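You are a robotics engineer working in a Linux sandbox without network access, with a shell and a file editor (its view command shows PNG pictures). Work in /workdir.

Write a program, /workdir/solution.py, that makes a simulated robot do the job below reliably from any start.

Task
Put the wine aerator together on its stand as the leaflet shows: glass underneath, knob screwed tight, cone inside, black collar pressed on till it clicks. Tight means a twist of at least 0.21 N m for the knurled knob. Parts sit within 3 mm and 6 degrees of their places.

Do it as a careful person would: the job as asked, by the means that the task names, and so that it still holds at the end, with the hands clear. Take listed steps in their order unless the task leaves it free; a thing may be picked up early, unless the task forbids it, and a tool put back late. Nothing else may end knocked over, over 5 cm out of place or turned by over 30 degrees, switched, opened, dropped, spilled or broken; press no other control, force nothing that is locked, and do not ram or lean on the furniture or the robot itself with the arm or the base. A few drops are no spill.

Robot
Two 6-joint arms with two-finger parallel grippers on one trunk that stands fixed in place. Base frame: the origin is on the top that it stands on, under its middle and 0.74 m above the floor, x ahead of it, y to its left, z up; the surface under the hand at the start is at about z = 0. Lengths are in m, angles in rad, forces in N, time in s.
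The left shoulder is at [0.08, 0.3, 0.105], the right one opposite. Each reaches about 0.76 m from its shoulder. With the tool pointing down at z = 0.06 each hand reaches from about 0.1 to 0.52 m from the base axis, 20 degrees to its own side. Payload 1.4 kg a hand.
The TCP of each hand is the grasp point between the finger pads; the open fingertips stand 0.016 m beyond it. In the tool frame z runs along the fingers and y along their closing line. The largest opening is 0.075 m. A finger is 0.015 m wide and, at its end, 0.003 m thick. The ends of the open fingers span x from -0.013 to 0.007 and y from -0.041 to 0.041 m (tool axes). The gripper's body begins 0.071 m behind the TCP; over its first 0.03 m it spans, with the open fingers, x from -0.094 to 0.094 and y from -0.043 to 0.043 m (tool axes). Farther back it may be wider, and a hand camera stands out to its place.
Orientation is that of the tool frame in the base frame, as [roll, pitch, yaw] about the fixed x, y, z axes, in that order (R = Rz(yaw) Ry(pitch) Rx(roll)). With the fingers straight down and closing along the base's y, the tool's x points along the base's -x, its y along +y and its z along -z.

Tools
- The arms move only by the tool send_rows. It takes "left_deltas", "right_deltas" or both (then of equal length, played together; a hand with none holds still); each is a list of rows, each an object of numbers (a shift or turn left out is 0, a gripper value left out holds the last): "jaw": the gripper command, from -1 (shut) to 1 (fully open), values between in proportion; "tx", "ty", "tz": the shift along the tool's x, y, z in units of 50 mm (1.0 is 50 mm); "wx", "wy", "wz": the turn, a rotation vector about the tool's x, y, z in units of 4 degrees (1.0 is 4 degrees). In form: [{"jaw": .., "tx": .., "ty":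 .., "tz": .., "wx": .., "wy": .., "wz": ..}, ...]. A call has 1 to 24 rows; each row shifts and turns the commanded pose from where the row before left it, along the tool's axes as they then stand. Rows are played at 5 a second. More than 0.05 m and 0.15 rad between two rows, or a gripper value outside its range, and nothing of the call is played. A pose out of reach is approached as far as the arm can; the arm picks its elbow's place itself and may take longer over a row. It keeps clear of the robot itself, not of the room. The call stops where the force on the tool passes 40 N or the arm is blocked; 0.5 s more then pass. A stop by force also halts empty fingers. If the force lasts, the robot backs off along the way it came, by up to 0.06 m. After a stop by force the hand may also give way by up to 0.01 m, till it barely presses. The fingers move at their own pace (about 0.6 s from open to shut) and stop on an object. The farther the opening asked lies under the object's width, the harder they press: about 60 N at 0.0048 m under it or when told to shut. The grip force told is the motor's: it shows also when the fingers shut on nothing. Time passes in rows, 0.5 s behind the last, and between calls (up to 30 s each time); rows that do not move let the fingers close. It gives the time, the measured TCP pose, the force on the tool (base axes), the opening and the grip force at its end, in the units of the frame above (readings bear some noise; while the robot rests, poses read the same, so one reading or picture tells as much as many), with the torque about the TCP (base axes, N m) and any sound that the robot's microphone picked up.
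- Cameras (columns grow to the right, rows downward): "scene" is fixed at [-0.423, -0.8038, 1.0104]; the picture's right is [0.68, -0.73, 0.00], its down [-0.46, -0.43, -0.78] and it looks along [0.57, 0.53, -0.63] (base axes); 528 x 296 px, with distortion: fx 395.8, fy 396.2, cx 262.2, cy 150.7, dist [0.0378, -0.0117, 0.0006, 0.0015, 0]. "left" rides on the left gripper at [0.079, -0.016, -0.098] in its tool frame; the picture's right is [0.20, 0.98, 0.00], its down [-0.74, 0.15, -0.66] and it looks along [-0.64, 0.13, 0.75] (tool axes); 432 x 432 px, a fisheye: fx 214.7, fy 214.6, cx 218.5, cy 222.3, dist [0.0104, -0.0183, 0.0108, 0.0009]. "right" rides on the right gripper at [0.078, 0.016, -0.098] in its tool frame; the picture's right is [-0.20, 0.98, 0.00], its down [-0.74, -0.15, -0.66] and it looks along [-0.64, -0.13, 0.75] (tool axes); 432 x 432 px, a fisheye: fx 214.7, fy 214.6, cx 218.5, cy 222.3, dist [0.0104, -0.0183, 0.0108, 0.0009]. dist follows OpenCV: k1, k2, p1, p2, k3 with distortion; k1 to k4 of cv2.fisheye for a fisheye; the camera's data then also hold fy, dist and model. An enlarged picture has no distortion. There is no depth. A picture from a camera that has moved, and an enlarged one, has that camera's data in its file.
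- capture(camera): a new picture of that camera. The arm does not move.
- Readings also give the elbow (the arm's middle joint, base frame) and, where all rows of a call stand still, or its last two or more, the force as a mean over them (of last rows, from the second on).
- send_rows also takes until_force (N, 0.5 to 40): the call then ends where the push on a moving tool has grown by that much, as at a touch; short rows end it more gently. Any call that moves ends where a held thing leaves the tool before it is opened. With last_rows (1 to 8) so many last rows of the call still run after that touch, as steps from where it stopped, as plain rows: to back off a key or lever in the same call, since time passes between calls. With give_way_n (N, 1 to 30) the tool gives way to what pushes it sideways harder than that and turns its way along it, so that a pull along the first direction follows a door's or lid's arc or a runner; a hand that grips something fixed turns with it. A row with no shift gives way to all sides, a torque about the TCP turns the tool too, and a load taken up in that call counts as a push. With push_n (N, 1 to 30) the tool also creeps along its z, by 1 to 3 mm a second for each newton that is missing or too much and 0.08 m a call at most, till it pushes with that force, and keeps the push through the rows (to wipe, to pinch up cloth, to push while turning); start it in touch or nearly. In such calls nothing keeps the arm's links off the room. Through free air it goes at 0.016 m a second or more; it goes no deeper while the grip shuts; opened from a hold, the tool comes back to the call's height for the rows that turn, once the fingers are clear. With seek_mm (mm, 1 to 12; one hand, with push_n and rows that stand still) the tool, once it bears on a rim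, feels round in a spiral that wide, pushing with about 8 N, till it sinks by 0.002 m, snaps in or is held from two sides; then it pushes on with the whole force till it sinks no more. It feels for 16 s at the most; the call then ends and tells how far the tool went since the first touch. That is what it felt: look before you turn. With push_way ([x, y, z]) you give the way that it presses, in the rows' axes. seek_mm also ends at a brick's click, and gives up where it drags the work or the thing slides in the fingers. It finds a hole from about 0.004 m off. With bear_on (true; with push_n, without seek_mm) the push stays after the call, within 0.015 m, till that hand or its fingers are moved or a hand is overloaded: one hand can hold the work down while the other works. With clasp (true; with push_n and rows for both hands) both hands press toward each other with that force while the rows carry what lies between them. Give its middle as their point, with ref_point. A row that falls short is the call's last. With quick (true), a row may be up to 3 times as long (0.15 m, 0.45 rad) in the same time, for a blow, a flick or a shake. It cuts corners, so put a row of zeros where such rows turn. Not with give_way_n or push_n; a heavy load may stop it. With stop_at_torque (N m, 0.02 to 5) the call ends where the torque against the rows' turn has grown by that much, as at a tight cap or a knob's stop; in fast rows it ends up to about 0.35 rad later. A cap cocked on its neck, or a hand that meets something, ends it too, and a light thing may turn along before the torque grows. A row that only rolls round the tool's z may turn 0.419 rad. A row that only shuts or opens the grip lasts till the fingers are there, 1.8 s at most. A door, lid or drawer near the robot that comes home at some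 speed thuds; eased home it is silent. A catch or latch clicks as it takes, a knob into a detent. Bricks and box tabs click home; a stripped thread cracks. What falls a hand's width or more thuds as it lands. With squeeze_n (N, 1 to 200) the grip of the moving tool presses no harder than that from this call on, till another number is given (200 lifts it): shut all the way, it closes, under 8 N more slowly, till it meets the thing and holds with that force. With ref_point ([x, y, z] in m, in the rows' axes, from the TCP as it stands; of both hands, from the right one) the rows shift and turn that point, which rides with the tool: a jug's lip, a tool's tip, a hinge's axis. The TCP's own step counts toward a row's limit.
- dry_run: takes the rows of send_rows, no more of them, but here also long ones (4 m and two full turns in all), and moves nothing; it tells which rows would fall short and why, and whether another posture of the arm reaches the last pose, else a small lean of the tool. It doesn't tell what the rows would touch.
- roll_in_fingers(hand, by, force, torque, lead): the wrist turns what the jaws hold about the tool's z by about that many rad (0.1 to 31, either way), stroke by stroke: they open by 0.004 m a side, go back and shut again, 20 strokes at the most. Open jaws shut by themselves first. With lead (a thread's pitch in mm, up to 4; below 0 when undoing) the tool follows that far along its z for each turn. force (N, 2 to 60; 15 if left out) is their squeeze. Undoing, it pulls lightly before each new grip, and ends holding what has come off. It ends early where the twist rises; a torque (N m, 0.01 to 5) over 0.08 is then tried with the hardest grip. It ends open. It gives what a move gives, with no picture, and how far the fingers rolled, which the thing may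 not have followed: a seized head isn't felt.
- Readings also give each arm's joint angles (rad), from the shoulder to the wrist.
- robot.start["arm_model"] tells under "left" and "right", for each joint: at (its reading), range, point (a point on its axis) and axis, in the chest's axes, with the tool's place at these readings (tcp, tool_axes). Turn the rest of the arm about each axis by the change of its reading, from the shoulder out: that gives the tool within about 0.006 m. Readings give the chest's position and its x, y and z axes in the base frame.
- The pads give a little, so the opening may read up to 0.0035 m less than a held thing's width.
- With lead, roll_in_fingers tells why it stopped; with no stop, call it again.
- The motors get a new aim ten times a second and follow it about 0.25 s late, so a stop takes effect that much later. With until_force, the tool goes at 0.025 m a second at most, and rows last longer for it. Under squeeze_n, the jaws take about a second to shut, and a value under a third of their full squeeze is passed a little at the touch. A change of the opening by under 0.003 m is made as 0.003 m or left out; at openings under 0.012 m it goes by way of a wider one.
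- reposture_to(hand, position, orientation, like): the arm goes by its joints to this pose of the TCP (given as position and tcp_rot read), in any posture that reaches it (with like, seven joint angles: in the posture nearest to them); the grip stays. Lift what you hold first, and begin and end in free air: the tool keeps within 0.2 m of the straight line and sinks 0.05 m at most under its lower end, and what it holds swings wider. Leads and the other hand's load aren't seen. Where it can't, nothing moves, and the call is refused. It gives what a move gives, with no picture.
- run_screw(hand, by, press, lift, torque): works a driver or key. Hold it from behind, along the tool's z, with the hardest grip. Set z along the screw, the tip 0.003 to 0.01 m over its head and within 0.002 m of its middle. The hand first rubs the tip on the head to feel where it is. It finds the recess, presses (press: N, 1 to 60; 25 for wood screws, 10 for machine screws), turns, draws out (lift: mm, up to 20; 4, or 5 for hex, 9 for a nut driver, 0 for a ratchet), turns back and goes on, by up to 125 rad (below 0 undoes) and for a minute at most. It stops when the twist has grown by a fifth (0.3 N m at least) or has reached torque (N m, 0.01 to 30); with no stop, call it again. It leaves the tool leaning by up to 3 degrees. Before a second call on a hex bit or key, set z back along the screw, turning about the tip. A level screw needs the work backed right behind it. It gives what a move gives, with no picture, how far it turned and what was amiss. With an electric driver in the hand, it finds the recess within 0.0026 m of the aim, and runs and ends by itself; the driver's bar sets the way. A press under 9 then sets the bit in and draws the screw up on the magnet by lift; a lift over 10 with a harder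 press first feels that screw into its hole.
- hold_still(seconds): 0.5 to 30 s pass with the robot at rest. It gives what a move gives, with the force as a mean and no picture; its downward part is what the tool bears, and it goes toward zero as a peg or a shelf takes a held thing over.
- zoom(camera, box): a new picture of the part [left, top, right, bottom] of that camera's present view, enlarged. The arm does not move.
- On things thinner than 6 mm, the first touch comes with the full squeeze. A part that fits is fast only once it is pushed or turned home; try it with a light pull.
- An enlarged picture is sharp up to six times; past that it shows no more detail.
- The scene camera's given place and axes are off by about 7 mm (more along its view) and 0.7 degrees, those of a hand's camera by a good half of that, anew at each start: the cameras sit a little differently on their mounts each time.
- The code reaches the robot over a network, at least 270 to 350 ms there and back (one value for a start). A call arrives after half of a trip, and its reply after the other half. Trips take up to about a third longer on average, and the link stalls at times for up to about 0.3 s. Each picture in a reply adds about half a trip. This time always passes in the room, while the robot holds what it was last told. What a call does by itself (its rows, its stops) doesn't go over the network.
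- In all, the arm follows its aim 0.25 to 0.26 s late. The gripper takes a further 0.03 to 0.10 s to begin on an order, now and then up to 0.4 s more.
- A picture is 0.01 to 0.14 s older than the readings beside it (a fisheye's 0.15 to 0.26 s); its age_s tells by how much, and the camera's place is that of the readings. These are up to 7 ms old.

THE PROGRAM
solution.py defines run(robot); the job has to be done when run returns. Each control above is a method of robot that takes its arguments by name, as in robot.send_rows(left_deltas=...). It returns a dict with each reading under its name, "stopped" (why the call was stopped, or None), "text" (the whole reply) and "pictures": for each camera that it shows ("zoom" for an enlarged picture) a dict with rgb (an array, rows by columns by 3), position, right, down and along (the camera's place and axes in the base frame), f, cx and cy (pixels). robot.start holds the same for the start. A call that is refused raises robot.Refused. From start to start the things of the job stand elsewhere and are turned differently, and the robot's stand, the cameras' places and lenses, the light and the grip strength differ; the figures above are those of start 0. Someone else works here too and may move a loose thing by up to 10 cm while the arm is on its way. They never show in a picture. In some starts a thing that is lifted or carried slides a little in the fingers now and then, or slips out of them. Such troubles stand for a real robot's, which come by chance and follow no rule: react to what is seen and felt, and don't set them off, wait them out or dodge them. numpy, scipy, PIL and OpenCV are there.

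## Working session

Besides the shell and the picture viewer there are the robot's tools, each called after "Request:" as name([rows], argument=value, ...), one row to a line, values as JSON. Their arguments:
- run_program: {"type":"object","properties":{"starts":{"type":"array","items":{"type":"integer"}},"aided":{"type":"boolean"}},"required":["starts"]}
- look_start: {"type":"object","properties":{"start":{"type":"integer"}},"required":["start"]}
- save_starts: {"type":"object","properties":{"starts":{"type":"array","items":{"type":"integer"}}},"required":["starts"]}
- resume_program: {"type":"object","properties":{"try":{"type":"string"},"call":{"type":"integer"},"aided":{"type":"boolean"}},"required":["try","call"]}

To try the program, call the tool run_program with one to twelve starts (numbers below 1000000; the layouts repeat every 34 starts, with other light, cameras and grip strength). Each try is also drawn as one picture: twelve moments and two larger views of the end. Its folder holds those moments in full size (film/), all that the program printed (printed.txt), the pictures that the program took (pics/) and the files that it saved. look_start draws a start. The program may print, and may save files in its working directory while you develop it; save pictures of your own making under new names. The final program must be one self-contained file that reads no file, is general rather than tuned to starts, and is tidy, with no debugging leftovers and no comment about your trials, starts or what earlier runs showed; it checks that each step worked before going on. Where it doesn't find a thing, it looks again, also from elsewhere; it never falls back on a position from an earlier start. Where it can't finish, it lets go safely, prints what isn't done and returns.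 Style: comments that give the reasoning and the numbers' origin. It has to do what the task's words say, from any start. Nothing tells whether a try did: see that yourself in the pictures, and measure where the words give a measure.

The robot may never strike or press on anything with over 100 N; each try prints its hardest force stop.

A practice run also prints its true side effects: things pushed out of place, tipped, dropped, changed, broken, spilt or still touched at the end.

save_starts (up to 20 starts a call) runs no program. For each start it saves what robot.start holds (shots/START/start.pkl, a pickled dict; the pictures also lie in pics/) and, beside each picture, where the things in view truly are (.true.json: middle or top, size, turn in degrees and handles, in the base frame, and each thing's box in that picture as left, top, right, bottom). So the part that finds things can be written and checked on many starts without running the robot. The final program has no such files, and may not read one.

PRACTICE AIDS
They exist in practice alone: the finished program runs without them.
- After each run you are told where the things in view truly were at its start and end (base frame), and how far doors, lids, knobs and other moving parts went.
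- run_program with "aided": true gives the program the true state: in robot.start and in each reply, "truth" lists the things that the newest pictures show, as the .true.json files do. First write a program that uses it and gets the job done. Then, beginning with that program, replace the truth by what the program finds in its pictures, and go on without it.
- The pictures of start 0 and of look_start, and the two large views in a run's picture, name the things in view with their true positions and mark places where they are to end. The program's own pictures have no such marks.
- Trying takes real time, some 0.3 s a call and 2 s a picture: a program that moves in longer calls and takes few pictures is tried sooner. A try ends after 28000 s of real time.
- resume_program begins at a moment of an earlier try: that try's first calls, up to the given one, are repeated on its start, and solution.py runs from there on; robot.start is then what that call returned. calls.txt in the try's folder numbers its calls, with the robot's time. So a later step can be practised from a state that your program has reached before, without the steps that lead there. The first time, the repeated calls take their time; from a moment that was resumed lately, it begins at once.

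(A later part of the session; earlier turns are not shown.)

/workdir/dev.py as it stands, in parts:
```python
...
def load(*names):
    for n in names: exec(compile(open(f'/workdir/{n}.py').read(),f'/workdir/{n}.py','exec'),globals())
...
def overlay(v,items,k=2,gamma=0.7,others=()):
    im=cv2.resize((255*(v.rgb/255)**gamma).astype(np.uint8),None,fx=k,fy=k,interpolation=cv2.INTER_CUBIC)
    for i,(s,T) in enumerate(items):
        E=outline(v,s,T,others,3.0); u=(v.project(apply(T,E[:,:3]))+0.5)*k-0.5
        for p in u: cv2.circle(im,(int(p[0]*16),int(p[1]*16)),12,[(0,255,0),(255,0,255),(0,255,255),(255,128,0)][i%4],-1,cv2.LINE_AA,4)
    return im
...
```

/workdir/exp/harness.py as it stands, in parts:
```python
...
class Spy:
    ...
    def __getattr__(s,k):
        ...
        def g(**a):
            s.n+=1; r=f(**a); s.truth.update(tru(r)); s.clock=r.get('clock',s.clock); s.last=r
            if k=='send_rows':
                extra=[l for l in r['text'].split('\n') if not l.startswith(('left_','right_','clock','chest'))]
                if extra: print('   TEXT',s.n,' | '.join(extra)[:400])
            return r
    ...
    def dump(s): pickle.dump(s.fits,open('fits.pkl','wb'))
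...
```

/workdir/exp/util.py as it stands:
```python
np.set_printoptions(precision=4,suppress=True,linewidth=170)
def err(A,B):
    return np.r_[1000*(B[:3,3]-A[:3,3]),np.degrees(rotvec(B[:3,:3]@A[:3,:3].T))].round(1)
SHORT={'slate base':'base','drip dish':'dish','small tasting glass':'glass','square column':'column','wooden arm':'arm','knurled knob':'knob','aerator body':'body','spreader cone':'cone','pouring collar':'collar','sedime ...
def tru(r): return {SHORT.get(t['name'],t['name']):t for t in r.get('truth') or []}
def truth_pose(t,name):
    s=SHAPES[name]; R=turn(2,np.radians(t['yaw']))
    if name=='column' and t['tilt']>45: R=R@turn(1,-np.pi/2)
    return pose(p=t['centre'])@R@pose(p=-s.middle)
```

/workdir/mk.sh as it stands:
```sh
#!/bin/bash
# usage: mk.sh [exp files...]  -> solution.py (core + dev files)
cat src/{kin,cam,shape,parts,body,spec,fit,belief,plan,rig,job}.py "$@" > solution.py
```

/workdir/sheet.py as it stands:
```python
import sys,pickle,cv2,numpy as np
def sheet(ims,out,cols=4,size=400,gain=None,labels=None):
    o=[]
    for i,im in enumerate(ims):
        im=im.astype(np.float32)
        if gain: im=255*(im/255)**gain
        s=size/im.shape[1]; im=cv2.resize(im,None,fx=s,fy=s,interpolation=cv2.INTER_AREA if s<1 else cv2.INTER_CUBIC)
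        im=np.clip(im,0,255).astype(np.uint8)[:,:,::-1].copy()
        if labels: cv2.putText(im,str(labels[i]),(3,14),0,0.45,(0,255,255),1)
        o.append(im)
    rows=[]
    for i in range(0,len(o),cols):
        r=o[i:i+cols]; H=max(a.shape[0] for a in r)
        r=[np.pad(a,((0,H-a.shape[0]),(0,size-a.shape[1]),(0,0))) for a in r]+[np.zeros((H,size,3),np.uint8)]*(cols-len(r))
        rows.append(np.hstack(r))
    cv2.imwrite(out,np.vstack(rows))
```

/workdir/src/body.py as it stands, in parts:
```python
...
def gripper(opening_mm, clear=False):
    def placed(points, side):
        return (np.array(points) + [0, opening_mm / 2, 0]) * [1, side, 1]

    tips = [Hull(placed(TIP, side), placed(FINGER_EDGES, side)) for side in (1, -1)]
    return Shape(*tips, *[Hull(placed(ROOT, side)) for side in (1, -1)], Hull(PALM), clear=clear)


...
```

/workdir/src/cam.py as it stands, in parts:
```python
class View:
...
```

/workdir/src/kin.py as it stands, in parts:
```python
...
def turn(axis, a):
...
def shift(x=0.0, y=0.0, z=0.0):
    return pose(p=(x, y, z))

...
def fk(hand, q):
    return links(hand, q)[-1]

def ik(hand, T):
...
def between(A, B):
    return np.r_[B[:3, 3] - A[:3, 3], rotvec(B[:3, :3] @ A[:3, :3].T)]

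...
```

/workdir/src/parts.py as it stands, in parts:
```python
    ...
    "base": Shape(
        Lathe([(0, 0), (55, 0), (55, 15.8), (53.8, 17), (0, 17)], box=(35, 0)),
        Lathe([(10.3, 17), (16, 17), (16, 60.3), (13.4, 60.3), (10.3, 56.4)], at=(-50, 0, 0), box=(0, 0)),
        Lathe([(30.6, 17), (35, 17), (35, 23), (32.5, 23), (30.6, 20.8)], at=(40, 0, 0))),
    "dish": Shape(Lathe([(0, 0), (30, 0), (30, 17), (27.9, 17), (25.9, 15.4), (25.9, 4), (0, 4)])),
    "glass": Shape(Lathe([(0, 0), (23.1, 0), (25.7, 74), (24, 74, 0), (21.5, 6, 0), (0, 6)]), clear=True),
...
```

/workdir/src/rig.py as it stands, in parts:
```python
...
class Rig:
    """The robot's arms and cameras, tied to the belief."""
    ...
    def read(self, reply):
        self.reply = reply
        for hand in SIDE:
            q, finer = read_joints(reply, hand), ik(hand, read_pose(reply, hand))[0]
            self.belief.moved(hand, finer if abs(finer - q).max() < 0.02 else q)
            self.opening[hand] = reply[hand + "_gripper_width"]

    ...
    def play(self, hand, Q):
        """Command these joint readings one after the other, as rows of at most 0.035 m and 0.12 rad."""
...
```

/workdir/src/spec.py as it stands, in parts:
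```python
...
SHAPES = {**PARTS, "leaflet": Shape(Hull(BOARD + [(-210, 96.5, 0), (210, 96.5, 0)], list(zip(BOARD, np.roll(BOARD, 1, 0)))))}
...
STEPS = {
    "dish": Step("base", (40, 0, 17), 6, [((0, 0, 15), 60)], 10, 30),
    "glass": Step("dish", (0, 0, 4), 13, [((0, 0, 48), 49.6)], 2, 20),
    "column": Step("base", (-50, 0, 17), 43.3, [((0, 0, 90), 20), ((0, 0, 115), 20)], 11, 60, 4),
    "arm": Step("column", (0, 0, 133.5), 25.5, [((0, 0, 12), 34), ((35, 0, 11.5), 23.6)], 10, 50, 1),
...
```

```bash
cd /workdir && sed -i "s/('left_','right_','clock','chest')/('left_','right_','clock','chest','left joints allow','right joints allow')/" exp/harness.py; grep -v TEXT runs/015_start28/printed.txt | head -42 | cut -c1-150; cat > fv.py <<'E'
from dev import *
def fview(f):
    v=View.__new__(View); v.__dict__.update(f['view']); v.rgb=cv2.imdecode(f['im'],1); return v
def scr(f):
    o=[(SHAPES[k],T,-0.0003) for k,T in f['things'].items() if k!=f['name']]
    for h,(T,w,q) in f['hands'].items(): o.append((gripper(round(w*1000)),T,0.0006))
    return o
def fshape(f): return SHAPES[f['name']] if f['name'] in SHAPES else gripper(round(f['hands'][f['name']][1]*1000),True)
def draw(f,both=False):
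    v=fview(f); s=fshape(f)
    return overlay(v,[(s,f['T'])]+([(s,f['T0'])] if both else []),others=scr(f) if f['name'] in SHAPES else ())
if __name__=='__main__':
    F=pickle.load(open('runs/%s/fits.pkl'%sys.argv[1],'rb')); ids=[a for a in sys.argv[2:]]
    ims=[(255*(fview(F[int(i[1:])]).rgb/255)**.7) if i[0]=='r' else draw(F[int(i.strip('b'))],i[0]=='b') for i in ids]
    n=len(ims); cols=2 if n<=4 else 3 if n<=9 else 4
    sheet(ims,'tmp/a.png',cols,{2:640,3:500,4:390}[cols],labels=ids)
E
python fv.py 015_start28 6 10 14 20 21 29
```

```text
      fit0 left left q=0.56 m=1.6 n=162 move [-0.4 -3.2  1.8  0.3  0.  -0.1] vs truth 
      fit1 right right q=0.49 m=3.5 n=162 move [-1.2  1.8  6.1 -0.2 -0.1  0.1] vs truth 
      fit2 scene base q=0.42 m=0.9 n=721 move [-16.1 -11.   -1.9  -0.4   0.3  -0.1] vs truth [-16. -11.  -2.]
      fit3 scene column q=0.36 m=0.2 n=218 move [-2.9  3.6  1.4  0.   0.1  0.2] vs truth [-3.  3.  1.]
      fit4 scene body q=0.40 m=0.5 n=242 move [-2.2 -3.5 -3.6 -0.2 -0.  -0.1] vs truth [-2. -3. -4.]
  3    0s cpu   2 dish 1.0803614829730153 left [ 0.1736  0.     -0.9848] False False
      fit5 left dish q=0.38 m=4.1 n=490 move [  6.4 -11.2   3.4  -1.1  -3.6  -1.2] vs truth [  6. -11.   3.]
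      fit6 left dish q=0.36 m=2.3 n=983 move [-0.5 -1.1 -0.  -0.4 -0.6  0.6] vs truth [-7. -5. -0.]
      fit7 left dish q=0.35 m=1.0 n=995 move [-0.8  0.4  0.  -0.  -0.2  0.1] vs truth [-10.  -2.   0.]
      fit8 left dish q=0.32 m=0.1 n=924 move [ 0.4  0.3 -0.1  0.  -0.1 -0. ] vs truth [-9. -2. -0.]
 15   31s cpu   4 picked {'left': 0.0575, 'right': 0.0751} [-0.1  0.4  0.1 -0.1 -0.   0. ]
      fit9 left base q=0.31 m=1.0 n=570 move [-6.5  0.9  2.5 -0.2  0.1  0.9] vs truth [-7. -0.  3.]
      fit10 left dish q=0.28 m=0.0 n=954 move [-0.1  0.1  0.2  0.   0.  -0. ] vs truth [-2. -0. -3.]
      fit11 scene base q=0.38 m=0.0 n=375 move [ 0.2 -0.1 -0.7 -0.   0.  -0.1] vs truth [-3.  0. -1.]
      fit12 scene dish q=0.35 m=0.0 n=54 move [ 0.2 -0.2 -0.6 -0.  -0.1 -0. ] vs truth [-2. -1. -4.]
      fit13 left base q=0.51 m=1.8 n=770 move [-0.  -0.5 -0.2 -0.2 -0.3 -0.4] vs truth [-3. -0. -0.]
      fit14 left dish q=0.32 m=0.0 n=734 move [-0.  0. -0.  0.  0. -0.] vs truth [-4.  0. -3.]
 22   47s cpu   5 line up dish {'base': True, 'dish': True} [ 0.1 -1.8  2.6] [-0.5 -0.6 -0.2]
      fit15 left base q=0.48 m=1.0 n=771 move [ 0.2 -0.3 -0.1 -0.1 -0.3 -0.1] vs truth [-4.  0. -0.]
      fit16 left dish q=0.30 m=0.0 n=752 move [ 0. -0. -0.  0. -0. -0.] vs truth [-4.  0. -3.]
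 24   51s cpu   6 line up dish {'base': True, 'dish': True} [-0.9  0.6 -1.2] [-0.   0.2 -0.3]
      fit17 left base q=0.52 m=0.9 n=772 move [ 0.1  0.4 -0.3 -0.1  0.  -0.1] vs truth [-4.  1. -0.]
      fit18 left dish q=0.30 m=0.0 n=755 move [-0. -0. -0.  0.  0. -0.] vs truth [-5.  1. -3.]
 26   55s cpu   6 line up dish {'base': True, 'dish': True} [0.5 0.2 1.6] [ 0.  -0.1 -0. ]
 27   60s cpu   6 down dish 2.0 [0.5 0.5 1.9] [ 0.  -0.2 -0.2]
 28   63s cpu   6 down dish -3.0 [ 0.3 -0.   3.1] [-0.1 -0.3  0. ]
      fit19 left dish q=0.36 m=0.1 n=911 move [-0.   0.1  0.2  0.1  0.2 -0. ] vs truth [-4.  1. -3.]
      fit20 left base q=0.46 m=0.8 n=925 move [ 0.2  0.3 -0.1 -0.1 -0.1 -0.1] vs truth [-4.  2. -0.]
 29   63s cpu   7 end dish [ 0.2 -0.3  0.2] [-0.1 -0.1  0.1]
      fit21 left dish q=0.45 m=0.8 n=865 move [ 1.5 -0.3  0.1  0.  -0.   0.1] vs truth [-3.  1. -3.]
      fit22 left base q=0.46 m=0.9 n=965 move [ 0.4  0.  -0.5 -0.   0.2 -0.2] vs truth [-4.  2. -0.]
 33   73s cpu   8 left dish {'dish': True, 'base': True} [0.1 0.  0.2] [-0.   0.1 -0. ]
 33   73s cpu   8 CHECKPOINT dish
 33   73s cpu   8 glass 0.645636365615901 right [ 0.4695  0.     -0.8829] False False
      fit23 right glass q=0.27 m=1.4 n=228 move [-9.4 -2.6 -0.9 -0.2  2.8  1.4] vs truth [-8. -2. -1.]
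      fit24 right glass q=0.22 m=1.4 n=436 move [ 0.7  1.1 -0.1  0.1  0.3 -0.7] vs truth [ 2.  0. -0.]
      fit25 right glass q=0.24 m=4.7 n=464 move [ 0.7  1.6  0.6 -0.2  0.4 -0.5] vs truth [5. 0. 1.]
      fit26 right glass q=0.24 m=1.1 n=488 move [-0.1  0.1  0.4 -0.2  0.2  0.2] vs truth [ 7. -2.  0.]
      fit27 right glass q=0.26 m=1.1 n=486 move [-0.4  0.   0.2 -0.2  0.1  0.1] vs truth [ 7. -2.  0.]
      fit28 right glass q=0.30 m=0.3 n=388 move [-0.5 -0.3 -0.2 -0.7 -0.1  0. ] vs truth [ 8. -2.  1.]
 50  113s cpu  10 picked {'left': 0.0726, 'right': 0.0494} [-0.  -0.5  0.2 -0.  -0.7  0. ]
      fit29 right base q=0.17 m=2.8 n=460 move [10.3  0.1  4.5  0.6 -0.5 -0.4] vs truth [6. 1. 4.]
```

View /workdir/tmp/a.png

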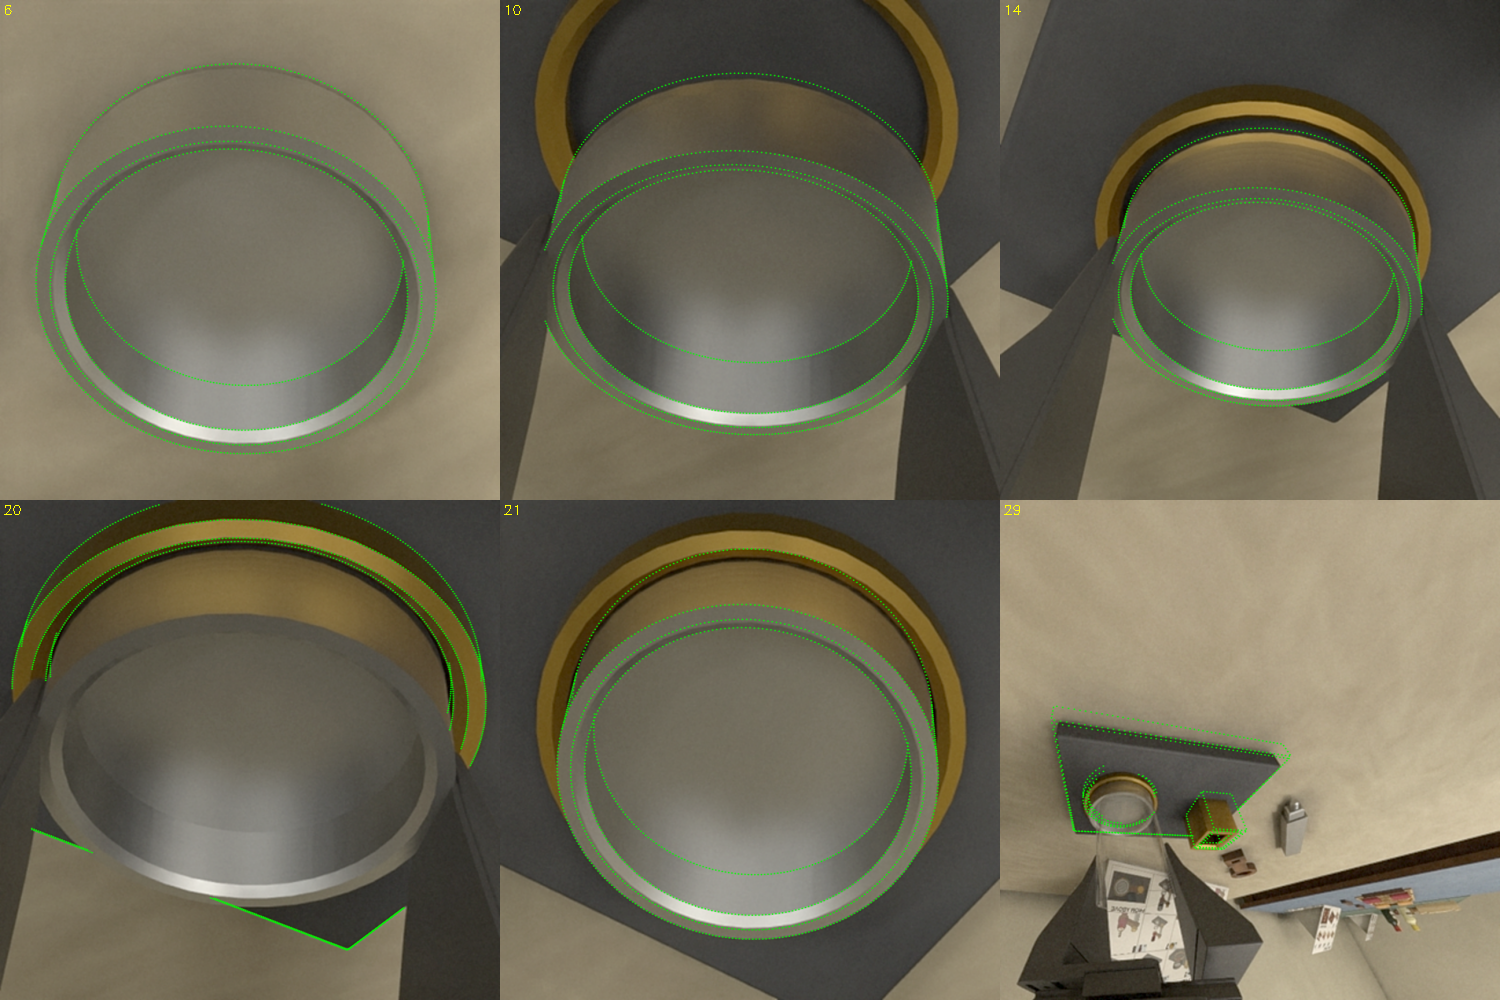

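```bash
cd /workdir && python - <<'E'
from dev import *
F=pickle.load(open('runs/015_start28/fits.pkl','rb'))
for i in (5,8,10,21): print(i,F[i]['truth']['dish'],F[i]['T'][:3,3])
print(F[21]['truth']['base'])
print(F[28]['truth']['glass'],F[28]['T'][:3,3])
E
```

```text
5 {'name': 'drip dish', 'centre': [0.19, 0.147, 0.009], 'size': [0.06, 0.06, 0.017], 'yaw': -47.0, 'tilt': 0, 'foot_top_z': [0.0, 0.017]} [0.1964 0.1358 0.0039]
8 {'name': 'drip dish', 'centre': [0.189, 0.15, 0.037], 'size': [0.06, 0.06, 0.017], 'yaw': -47.0, 'tilt': 0, 'foot_top_z': [0.028, 0.045]} [0.1802 0.1482 0.0284]
10 {'name': 'drip dish', 'centre': [0.382, -0.011, 0.051], 'size': [0.06, 0.06, 0.017], 'yaw': -48.0, 'tilt': 0, 'foot_top_z': [0.042, 0.06]} [ 0.3795 -0.0114  0.0394]
21 {'name': 'drip dish', 'centre': [0.377, -0.009, 0.029], 'size': [0.06, 0.06, 0.017], 'yaw': -47.0, 'tilt': 0, 'foot_top_z': [0.02, 0.037]} [ 0.3741 -0.008   0.0171]
{'name': 'slate base', 'centre': [0.362, 0.028, 0.03], 'size': [0.18, 0.11, 0.06], 'yaw': -68.0, 'tilt': 0, 'foot_top_z': [0.0, 0.06]}
{'name': 'small tasting glass', 'centre': [0.178, -0.437, 0.065], 'size': [0.052, 0.051, 0.074], 'yaw': 60.0, 'tilt': 0, 'foot_top_z': [0.028, 0.103]} [ 0.1862 -0.439   0.0287]
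```

```bash
cd /workdir && cat dims.py && python - <<'E'
from dev import *
import glob
ims=[];lab=[]
for run in sorted(glob.glob('runs/0[01]*/log.pkl')):
    if run[5:8]>'011': continue
    L=pickle.load(open(run,'rb'))
    for i,l in enumerate(L):
        if 'base' in str(l.get('tag')): ims.append(l['pic']['rgb']); lab.append(run[5:16]+' %d %s'%(i,l['cam']))
print(lab); sheet(ims[:12],'tmp/a.png',4,390,0.6,lab)
E
```

```text
from dev import *
import copy
def params(shape):
    out=[]
    for k,s in enumerate(shape.solids):
        for c in (0,1):
            vals=s.rz[:,c]; seen=set()
            for i in range(len(vals)):
                if i in seen or (c==0 and vals[i]==0): continue
                grp=[j for j in range(len(vals)) if abs(vals[j]-vals[i])<1e-9 and (c==1 and vals[i] in (0,shape.high[2]) or abs(j-i) in (0,1,len(vals)-1))]
                seen|=set(grp)
                fixed= c==1 and (vals[i]==0 or abs(vals[i]-shape.high[2])<1e-6)
                out.append((k,c,grp,0.00002 if c==1 and vals[i]==0 else 0.0002 if fixed else 0.001))
        if s.at[0]!=0: out.append((k,'at',0,0.002))
    return out
def build(shape,P,x):
    sh=copy.copy(shape); sh.solids=[copy.copy(s) for s in shape.solids]
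    for s in sh.solids: s.rz=s.rz.copy(); s.at=s.at.copy(); s.table=None
    for (k,c,g,_),d in zip(P,x):
        if c=='at': sh.solids[k].at[0]+=d
        else: sh.solids[k].rz[g,c]+=d
    return sh
def optimise(n,D,iters=(3,3,2.5,2,2,1.5,1.5,1.5),width=None):
    shape=PARTS[n]; P=params(shape); x=np.zeros(len(P)); sig=np.array([p[3] for p in P])
    for i,(k,c,g,_) in enumerate(P):
        if c==0 and width and abs(shape.solids[k].rz[g[0],0]-width/1000)<1e-6: sig[i]=0.0001
    for reach in iters:
        sh=build(shape,P,x); var=[build(shape,P,x+1e-8*e) for e in np.eye(len(P))]
        A=np.diag(1/sig**2); b=-x/sig**2; keep=[]
        for d in D:
            v,T=d['v'],d['T']; eye=apply(inv(T),v.T[:3,3]); step=2.7*np.linalg.norm(eye)/v.f[0]
            E=sh.edges(eye,step); u=v.project(apply(T,E[:,:3]))
            m=(E[:,6]>0)&(u>3).all(1)&(u<v.size-4).all(1)
            if not sh.clear: m&=~sh.hides(E[:,:3],eye)
            for other,To,slack in d.get('others',()): m&=~other.hides(apply(inv(To)@T,E[:,:3]),apply(inv(To),v.T[:3,3]),slack)
            W,u,nn=in_picture(v,T,E[m]); dd,w=nearest_edges(v,u,nn,reach)
            Jt=np.stack([((v.project(W+1e-5*e)-u)*nn).sum(1)/1e-5 for e in np.eye(3)],1); J=np.c_[Jt,np.cross(W-T[:3,3],Jt)]
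            K=np.stack([(((s.edges(eye,step)[m,:3]-E[m,:3])@T[:3,:3].T)*Jt).sum(1)/1e-8 for s in var],1)
            k=w*E[m,6]/(1+(dd/(reach/2))**2)**2/2
            info=np.linalg.inv(d['cov']); off=np.r_[T[:3,3]-d['T0'][:3,3],rotvec(T[:3,:3]@d['T0'][:3,:3].T)]
            Hi=np.linalg.inv((J.T*k)@J+info); g=(J.T*k)@dd-info@off; B=(J.T*k)@K
            A+=(K.T*k)@K-B.T@Hi@B; b+=(K.T*k)@dd-B.T@Hi@g; keep.append((Hi,g,B)); d['q']=2*k.sum()/E[m,6].sum()
        dx=np.linalg.solve(A,b); x+=dx
        for d,(Hi,g,B) in zip(D,keep): d['T']=nudge(d['T'],Hi@(g-B@dx),d['T'][:3,3])
    sh=build(shape,P,x); sd=np.sqrt(np.diag(np.linalg.inv(A))); S=build(shape,P,sd)
    for s,s2,s0 in zip(sh.solids,S.solids,shape.solids):
        print(n,'at %.1f'%(s.at[0]*1000),' '.join('(%.1f,%.1f|%.1f,%.1f)'%(*a*1000,*(b-c)*1000) for a,b,c in zip(s.rz,s2.rz,s0.rz)))
    print('   q',np.round([d['q'] for d in D],2))
    return sh
if __name__=='__main__':
    D=pickle.load(open('tmp/fits.pkl','rb'))
    W=dict(base=55,dish=30,glass=25.6,column=10,arm=25,knob=15.8,body=23,cone=17.6,collar=28,sieve=28)
    for n in sys.argv[1:] or PARTS:
        DD=[d for d in D if d['n']==n and d['q']>0.1]
        for d in DD: d['cov']=cam_cov(d['v'],d['T0'],0.006,0.03 if d['cam']!='scene' else 0.008)
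        optimise(n,DD,width=W[n])
['008_start30 0 left', '008_start30 1 left', '008_start30 2 left', '009_start14 1 scene', '009_start22 1 scene', '009_start3/ 1 scene', '010_start21 0 left', '010_start21 1 left', '010_start21 2 left', '010_start21 3 left', '010_start21 4 left', '010_start21 5 left', '010_start21 6 left', '010_start21 7 left', '010_start21 8 left', '010_start21 9 left', '010_start21 10 left', '010_start21 11 left', '010_start21 12 left', '010_start21 13 left', '010_start21 14 right', '010_start21 15 right', '010_start21 16 right', '010_start21 17 right', '010_start21 18 right', '010_start21 19 right', '010_start21 20 right', '010_start21 21 right', '010_start21 22 right', '010_start21 23 right', '010_start21 24 right', '010_start21 25 right', '010_start21 26 right', '010_start21 27 right', '010_start21 28 scene', '010_start27 0 left', '010_start27 1 left', '010_start27 2 left', '010_start27 3 left', '010_start27 4 left', '010_start27 5 left', '010_start27 6 left', '010_start27 7 left', '010_start27 8 left', '010_start27 9 left', '010_start27 10 left', '010_start27 11 left', '010_start27 12 left', '010_start27 13 left', '010_start27 14 right', '010_start27 15 right', '010_start27 16 right', '010_start27 17 right', '010_start27 18 right', '010_start27 19 right', '010_start27 20 right', '010_start27 21 right', '010_start27 22 right', '010_start27 23 right', '010_start27 24 right', '010_start27 25 right', '010_start27 26 right', '010_start27 27 right', '010_start27 28 scene', '010_start28 0 left', '010_start28 1 left', '010_start28 2 left', '010_start28 3 left', '010_start28 4 left', '010_start28 5 left', '010_start28 6 left', '010_start28 7 left', '010_start28 8 left', '010_start28 9 left', '010_start28 10 left', '010_start28 11 left', '010_start28 12 left',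 '010_start28 13 left', '010_start28 14 right', '010_start28 15 right', '010_start28 16 right', '010_start28 17 right', '010_start28 18 right', '010_start28 19 right', '010_start28 20 right', '010_start28 21 right', '010_start28 22 right', '010_start28 23 right', '010_start28 24 right', '010_start28 25 right', '010_start28 26 right', '010_start28 27 right', '010_start28 28 scene', '010_start5/ 0 left', '010_start5/ 1 left', '010_start5/ 2 left', '010_start5/ 3 left', '010_start5/ 4 left', '010_start5/ 5 left', '010_start5/ 6 left', '010_start5/ 7 left', '010_start5/ 8 left', '010_start5/ 9 left', '010_start5/ 10 left', '010_start5/ 11 left', '010_start5/ 12 left', '010_start5/ 13 left', '010_start5/ 14 right', '010_start5/ 15 right', '010_start5/ 16 right', '010_start5/ 17 right', '010_start5/ 18 right', '010_start5/ 19 right', '010_start5/ 20 right', '010_start5/ 21 right', '010_start5/ 22 right', '010_start5/ 23 right', '010_start5/ 24 right', '010_start5/ 25 right', '010_start5/ 26 right', '010_start5/ 27 right', '010_start5/ 28 scene']
```

View /workdir/tmp/a.png

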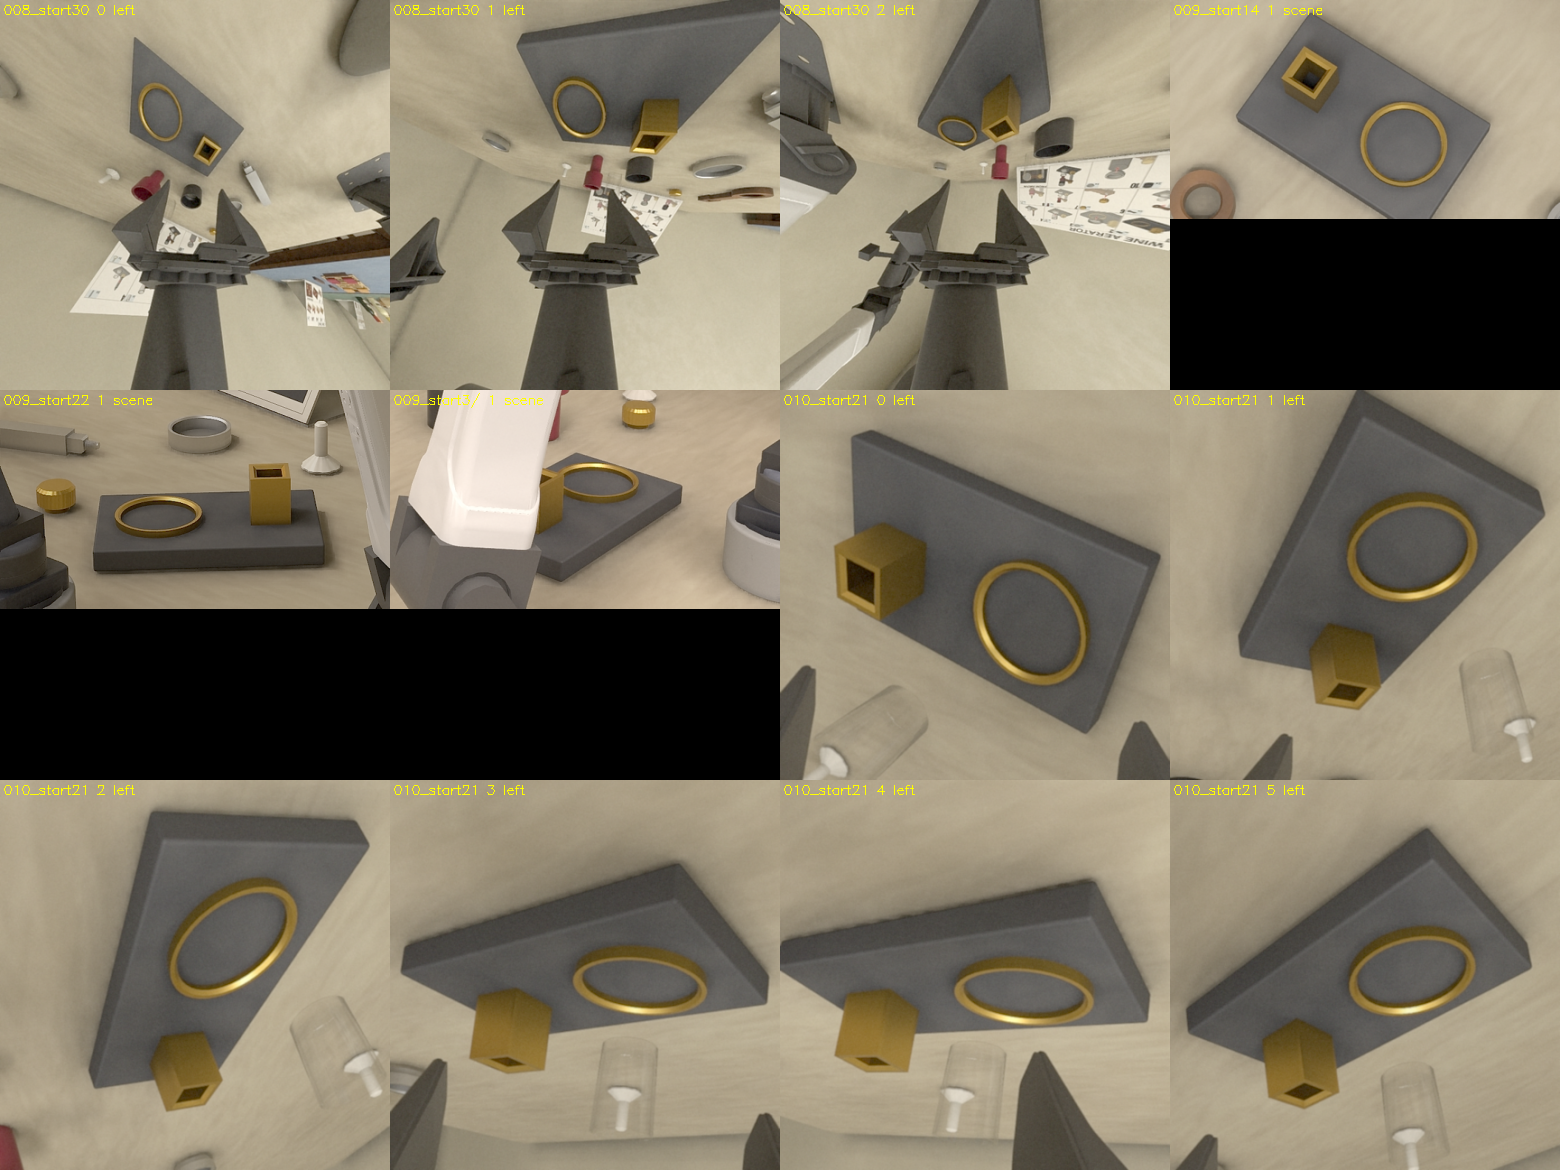

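```bash
cd /workdir && python - <<'E'
s=open('src/parts.py').read()
s=s.replace("[(0, 0), (55, 0), (55, 15.8), (53.8, 17), (0, 17)]","[(0, 3), (55, 3), (55, 18.8), (53.8, 20), (0, 20)]")
s=s.replace("[(10.3, 17), (16, 17), (16, 60.3), (13.4, 60.3), (10.3, 56.4)]","[(10.3, 20), (16, 20), (16, 63.3), (13.4, 63.3), (10.3, 59.4)]")
s=s.replace("[(30.6, 17), (35, 17), (35, 23), (32.5, 23), (30.6, 20.8)]","[(30.6, 20), (35, 20), (35, 26), (32.5, 26), (30.6, 23.8)]")
s=s.replace("[(0, 0), (30, 0), (30, 17)","[(0, 0), (28, 0), (30, 2), (30, 17)")
open('src/parts.py','w').write(s)
s=open('src/spec.py').read()
s=s.replace("(40, 0, 17)","(40, 0, 20)").replace("(-50, 0, 17)","(-50, 0, 20)")
open('src/spec.py','w').write(s)
E
cat > exp/e9.py <<'E'
def run(robot):
    j=Rig(robot); h='right'; LOG=[]; rng=np.random.default_rng(0)
    def down(r,yaw,z,t): return shift(.06,-.3)@turn(2,yaw)@shift(r,0,z)@turn(1,np.pi-np.radians(t))
    for r,z in ((.25,.2),(.38,.2),(.52,.16)):
        q0=ik(h,down(r,-.1,z,35))[0]; j.play(h,np.linspace(j.belief.joints[h],q0,15))
        band=np.array([0.005,0.003+0.03*r,-0.010,0.009,0.0085,0.007])
        for rep in range(2):
          for s in (1,-1):
            j.play(h,[q0+s*5*band]*2+list(np.linspace(q0+s*5*band,q0,8))); LOG.append(('lag',r,s,j.belief.joints[h]-q0))
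        for rep in range(6):
          for k,(a,b,n) in enumerate(((1.4,.4,9),(2.2,.4,12),(2.2,.4,20),(1.7,.5,16))):
            g=q0+rng.normal(0,.006,6); far=g+rng.choice([-1,1],6)*band*2.5
            size=np.r_[np.linspace(a,b,n),0]*(-1)**np.arange(n+1)
            j.play(h,np.vstack([far,far,g+size[:,None]*band])); LOG.append((k,r,between(fk(h,g),fk(h,j.belief.joints[h])),j.belief.joints[h]-g))
    pickle.dump(LOG,open('log.pkl','wb'))
E
./mk.sh exp/util.py exp/harness.py exp/e9.py
cat > t10.py <<'E'
from dev import *
import glob
A={}
for run in sorted(glob.glob('runs/%s*'%sys.argv[1])):
    L=pickle.load(open(run+'/log.pkl','rb')); print(run)
    for r in (.25,.38,.52):
        X=np.array([l[3] for l in L if l[0]=='lag' and l[1]==r])*1000
        print(r,'band',abs(X[0]-X[1]).round()/2,abs(X[2]-X[3]).round()/2,'mid',X.mean(0).round())
        for k in range(4):
            E=np.array([np.r_[l[2][:3],l[3]] for l in L if l[0]==k and l[1]==r])*1000; A.setdefault((k,r),[]).append((E.mean(0),E.std(0,ddof=1)))
for (k,r),v in sorted(A.items()):
    v=np.array(v); print(k,r,'mean',v[:,0].mean(0).round(1),'sd',np.sqrt((v[:,1]**2).mean(0)).round(1))
E
```

```text
(no output)
```

Request:
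run_program(starts=[13,14,28])

```text
start 13: the program ran to its end; ended at 360 s after 88 calls; force stops 0; side effects: none; picture: runs/016_start13/film.png
truly, at the start (base frame, m): slate base middle [0.331, 0.032, 0.03], turned -40.0 degrees; drip dish middle [0.029, 0.157, 0.009], turned 104.0 degrees; small tasting glass middle [0.46, -0.213, 0.037], turned -37.0 degrees; square column middle [0.231, 0.246, 0.01], turned 91.0 degrees; wooden arm middle [0.352, 0.31, 0.008], turned 60.0 degrees; aerator body middle [0.365, -0.165, 0.043], turned 52.0 degrees; spreader cone middle [0.253, -0.286, 0.023], turned -70.0 degrees; knurled knob middle [0.152, 0.039, 0.011], turned -129.0 degrees; pouring collar middle [0.442, -0.34, 0.022], turned 36.0 degrees; wine aerator leaflet middle [0.555, 0.239, 0.133], turned -89.0 degrees
truly, at the end (base frame, m): slate base middle [0.331, 0.032, 0.03], turned -40.0 degrees; drip dish middle [0.029, 0.157, 0.009], turned 104.0 degrees; small tasting glass middle [0.46, -0.213, 0.037], turned -37.0 degrees; square column middle [0.231, 0.246, 0.01], turned 91.0 degrees; wooden arm middle [0.352, 0.31, 0.008], turned 60.0 degrees; aerator body middle [0.365, -0.165, 0.043], turned 52.0 degrees; spreader cone middle [0.253, -0.286, 0.023], turned -70.0 degrees; sediment sieve middle [0.214, -0.133, 0.012], turned 96.0 degrees; knurled knob middle [0.152, 0.039, 0.011], turned -129.0 degrees; pouring collar middle [0.442, -0.34, 0.022], turned 36.0 degrees; wine aerator leaflet middle [0.555, 0.239, 0.133], turned -89.0 degrees

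start 14: the program ran to its end; ended at 363 s after 88 calls; force stops 0; side effects: none; picture: runs/016_start14/film.png
truly, at the start (base frame, m): slate base middle [0.324, -0.088, 0.03], turned -173.0 degrees; drip dish middle [0.43, 0.216, 0.009], turned -43.0 degrees; small tasting glass middle [0.236, -0.294, 0.037], turned -103.0 degrees; square column middle [0.185, 0.012, 0.01], turned 99.0 degrees; wooden arm middle [0.358, 0.084, 0.008], turned -61.0 degrees; aerator body middle [0.351, -0.38, 0.043], turned -6.0 degrees; spreader cone middle [0.39, -0.252, 0.023], turned 62.0 degrees; sediment sieve middle [0.13, -0.13, 0.012], turned 56.0 degrees; knurled knob middle [0.35, 0.277, 0.011], turned -70.0 degrees; pouring collar middle [0.212, -0.465, 0.022], turned -46.0 degrees; wine aerator leaflet middle [0.623, 0.102, 0.133], turned -88.0 degrees
truly, at the end (base frame, m): slate base middle [0.324, -0.088, 0.03], turned -173.0 degrees; drip dish middle [0.43, 0.216, 0.009], turned -43.0 degrees; small tasting glass middle [0.236, -0.294, 0.037], turned -103.0 degrees; square column middle [0.185, 0.012, 0.01], turned 99.0 degrees; wooden arm middle [0.358, 0.084, 0.008], turned -61.0 degrees; aerator body middle [0.351, -0.38, 0.043], turned -6.0 degrees; spreader cone middle [0.39, -0.252, 0.023], turned 62.0 degrees; sediment sieve middle [0.13, -0.13, 0.012], turned 56.0 degrees; knurled knob middle [0.35, 0.277, 0.011], turned -70.0 degrees; pouring collar middle [0.212, -0.465, 0.022], turned -46.0 degrees; wine aerator leaflet middle [0.623, 0.102, 0.133], turned -88.0 degrees

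start 28: the program ran to its end; ended at 357 s after 88 calls; force stops 0; side effects: none; picture: runs/016_start28/film.png
truly, at the start (base frame, m): slate base middle [0.362, 0.028, 0.03], turned -68.0 degrees; drip dish middle [0.19, 0.147, 0.009], turned -47.0 degrees; small tasting glass middle [0.18, -0.438, 0.037], turned 60.0 degrees; square column middle [0.314, 0.246, 0.01], turned 71.0 degrees; wooden arm middle [0.421, 0.303, 0.008], turned 72.0 degrees; aerator body middle [0.393, -0.257, 0.043], turned 165.0 degrees; spreader cone middle [0.489, -0.156, 0.023], turned 64.0 degrees; sediment sieve middle [0.205, -0.312, 0.012], turned -83.0 degrees; knurled knob middle [0.176, -0.039, 0.011], turned 99.0 degrees; pouring collar middle [0.249, -0.217, 0.022], turned -96.0 degrees; wine aerator leaflet middle [0.622, 0.249, 0.133], turned -93.0 degrees
truly, at the end (base frame, m): slate base middle [0.362, 0.028, 0.03], turned -68.0 degrees; drip dish middle [0.19, 0.147, 0.009], turned -47.0 degrees; small tasting glass middle [0.18, -0.438, 0.037], turned 60.0 degrees; square column middle [0.314, 0.246, 0.01], turned 71.0 degrees; wooden arm middle [0.421, 0.303, 0.008], turned 72.0 degrees; aerator body middle [0.393, -0.257, 0.043], turned 165.0 degrees; spreader cone middle [0.489, -0.156, 0.023], turned 64.0 degrees; sediment sieve middle [0.205, -0.312, 0.012], turned -83.0 degrees; knurled knob middle [0.176, -0.039, 0.011], turned 99.0 degrees; pouring collar middle [0.249, -0.217, 0.022], turned -96.0 degrees; wine aerator leaflet middle [0.622, 0.249, 0.133], turned -93.0 degrees
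```

```bash
cd /workdir && python t10.py 016
```

```text
runs/016_start13
0.25 band [ 1.5  8.  10.  11.5  5.   9. ] [ 4.5  9.  13.  15.  11.5 10. ] mid [-1.  4. -2.  2. -3. -3.]
0.38 band [ 2.  12.   9.5 12.   9.   7. ] [ 3.5 13.  11.5 13.5 12.5 11.5] mid [ 4. -1.  3. -1.  3.  2.]
0.52 band [ 3.  15.   1.   4.5  7.5  7.5] [ 4.  19.5 12.5 14.   9.5  8.5] mid [  3.   9. -11.   4.   0.   3.]
runs/016_start14
0.25 band [ 6.5  9.5 13.5 15.  13.5  7.5] [ 5.  10.  11.  12.5 11.   9.5] mid [ 2.  4. -1. -0.  1. -1.]
0.38 band [ 3.5 14.  10.5 13.5  8.5  6.5] [ 5.  13.5 10.5 12.5 10.   7.5] mid [ 5. -2.  5. -4.  4.  1.]
0.52 band [ 7.  21.5 15.5 14.5 12.5  5.5] [ 6.5 17.5  3.5  6.  12.  10. ] mid [  3.  11. -11.   7.   3.  -1.]
runs/016_start28
0.25 band [ 5.   5.   9.   7.5 10.   9. ] [ 9.5  8.5 13.  13.  15.5 10.5] mid [-1. -0.  5. -4. -2. -4.]
0.38 band [ 4.  14.5 13.  12.5 10.   7. ] [ 3.5 15.5 15.  12.5  9.   8. ] mid [ 3.  1.  1. -2.  3.  1.]
0.52 band [ 2.5 18.5  8.5  9.   5.5  6. ] [ 3.5 15.5  8.   7.5  6.5  7. ] mid [ 1. 10. -8.  3.  1.  0.]
0 0.25 mean [ 0.8  0.5 -0.2  2.6  2.8 -1.  -1.4  1.1  1.2] sd [0.6 0.7 1.4 3.5 2.  3.4 2.8 2.4 2.7]
0 0.38 mean [ 0.1  1.2 -1.2  4.  -0.4  5.  -3.8  2.2  0.9] sd [0.8 0.7 1.7 2.3 3.6 3.9 3.6 2.5 1.8]
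0 0.52 mean [ 1.   1.3 -1.1  3.7  7.7 -9.2  4.8  3.8  2.2] sd [0.6 0.8 2.  1.6 5.  7.4 4.7 3.3 2.2]
1 0.25 mean [ 0.1  0.3 -0.3  1.4  0.7  0.4 -0.2  0.5  0.4] sd [0.4 0.4 0.5 2.4 1.8 1.9 2.1 3.  2.7]
1 0.38 mean [ 0.1  1.  -1.1  3.4 -0.5  4.9 -3.8  2.1  1.7] sd [0.5 0.5 0.6 1.9 2.2 3.4 2.6 2.4 1.9]
1 0.52 mean [  0.9   1.3  -0.7   3.4   7.3 -10.2   5.6   3.1   2.5] sd [0.5 0.8 1.7 1.7 3.3 8.  5.2 2.3 2.1]
2 0.25 mean [ 0.3  0.6 -0.4  2.9  0.5  1.1 -1.3  0.9  0.8] sd [0.4 0.5 0.6 2.5 2.  2.2 1.7 2.5 2.9]
2 0.38 mean [ 0.4  1.2 -1.3  3.2  0.   5.3 -5.4  0.3  1.4] sd [0.5 0.6 0.6 1.5 1.7 3.3 2.9 1.3 1.3]
2 0.52 mean [ 0.5  1.7 -2.2  3.8  6.7 -4.4  3.4  2.4  2.4] sd [0.5 0.6 2.2 1.2 3.9 5.6 4.  2.4 2.1]
3 0.25 mean [ 0.2  0.6  0.1  3.4  0.2 -0.2 -0.6  1.9  1.7] sd [0.5 0.5 0.9 2.4 1.7 3.4 2.5 2.6 1.8]
3 0.38 mean [ 0.3  1.1 -1.6  3.5  0.5  5.5 -4.9  1.7  1.6] sd [0.7 0.6 0.6 1.8 1.8 3.7 3.8 2.1 2.2]
3 0.52 mean [ 0.6  1.5 -1.1  3.5  6.9 -8.2  5.3  2.5  3.1] sd [0.5 0.7 2.4 1.2 4.5 8.1 5.4 1.3 1.6]
```

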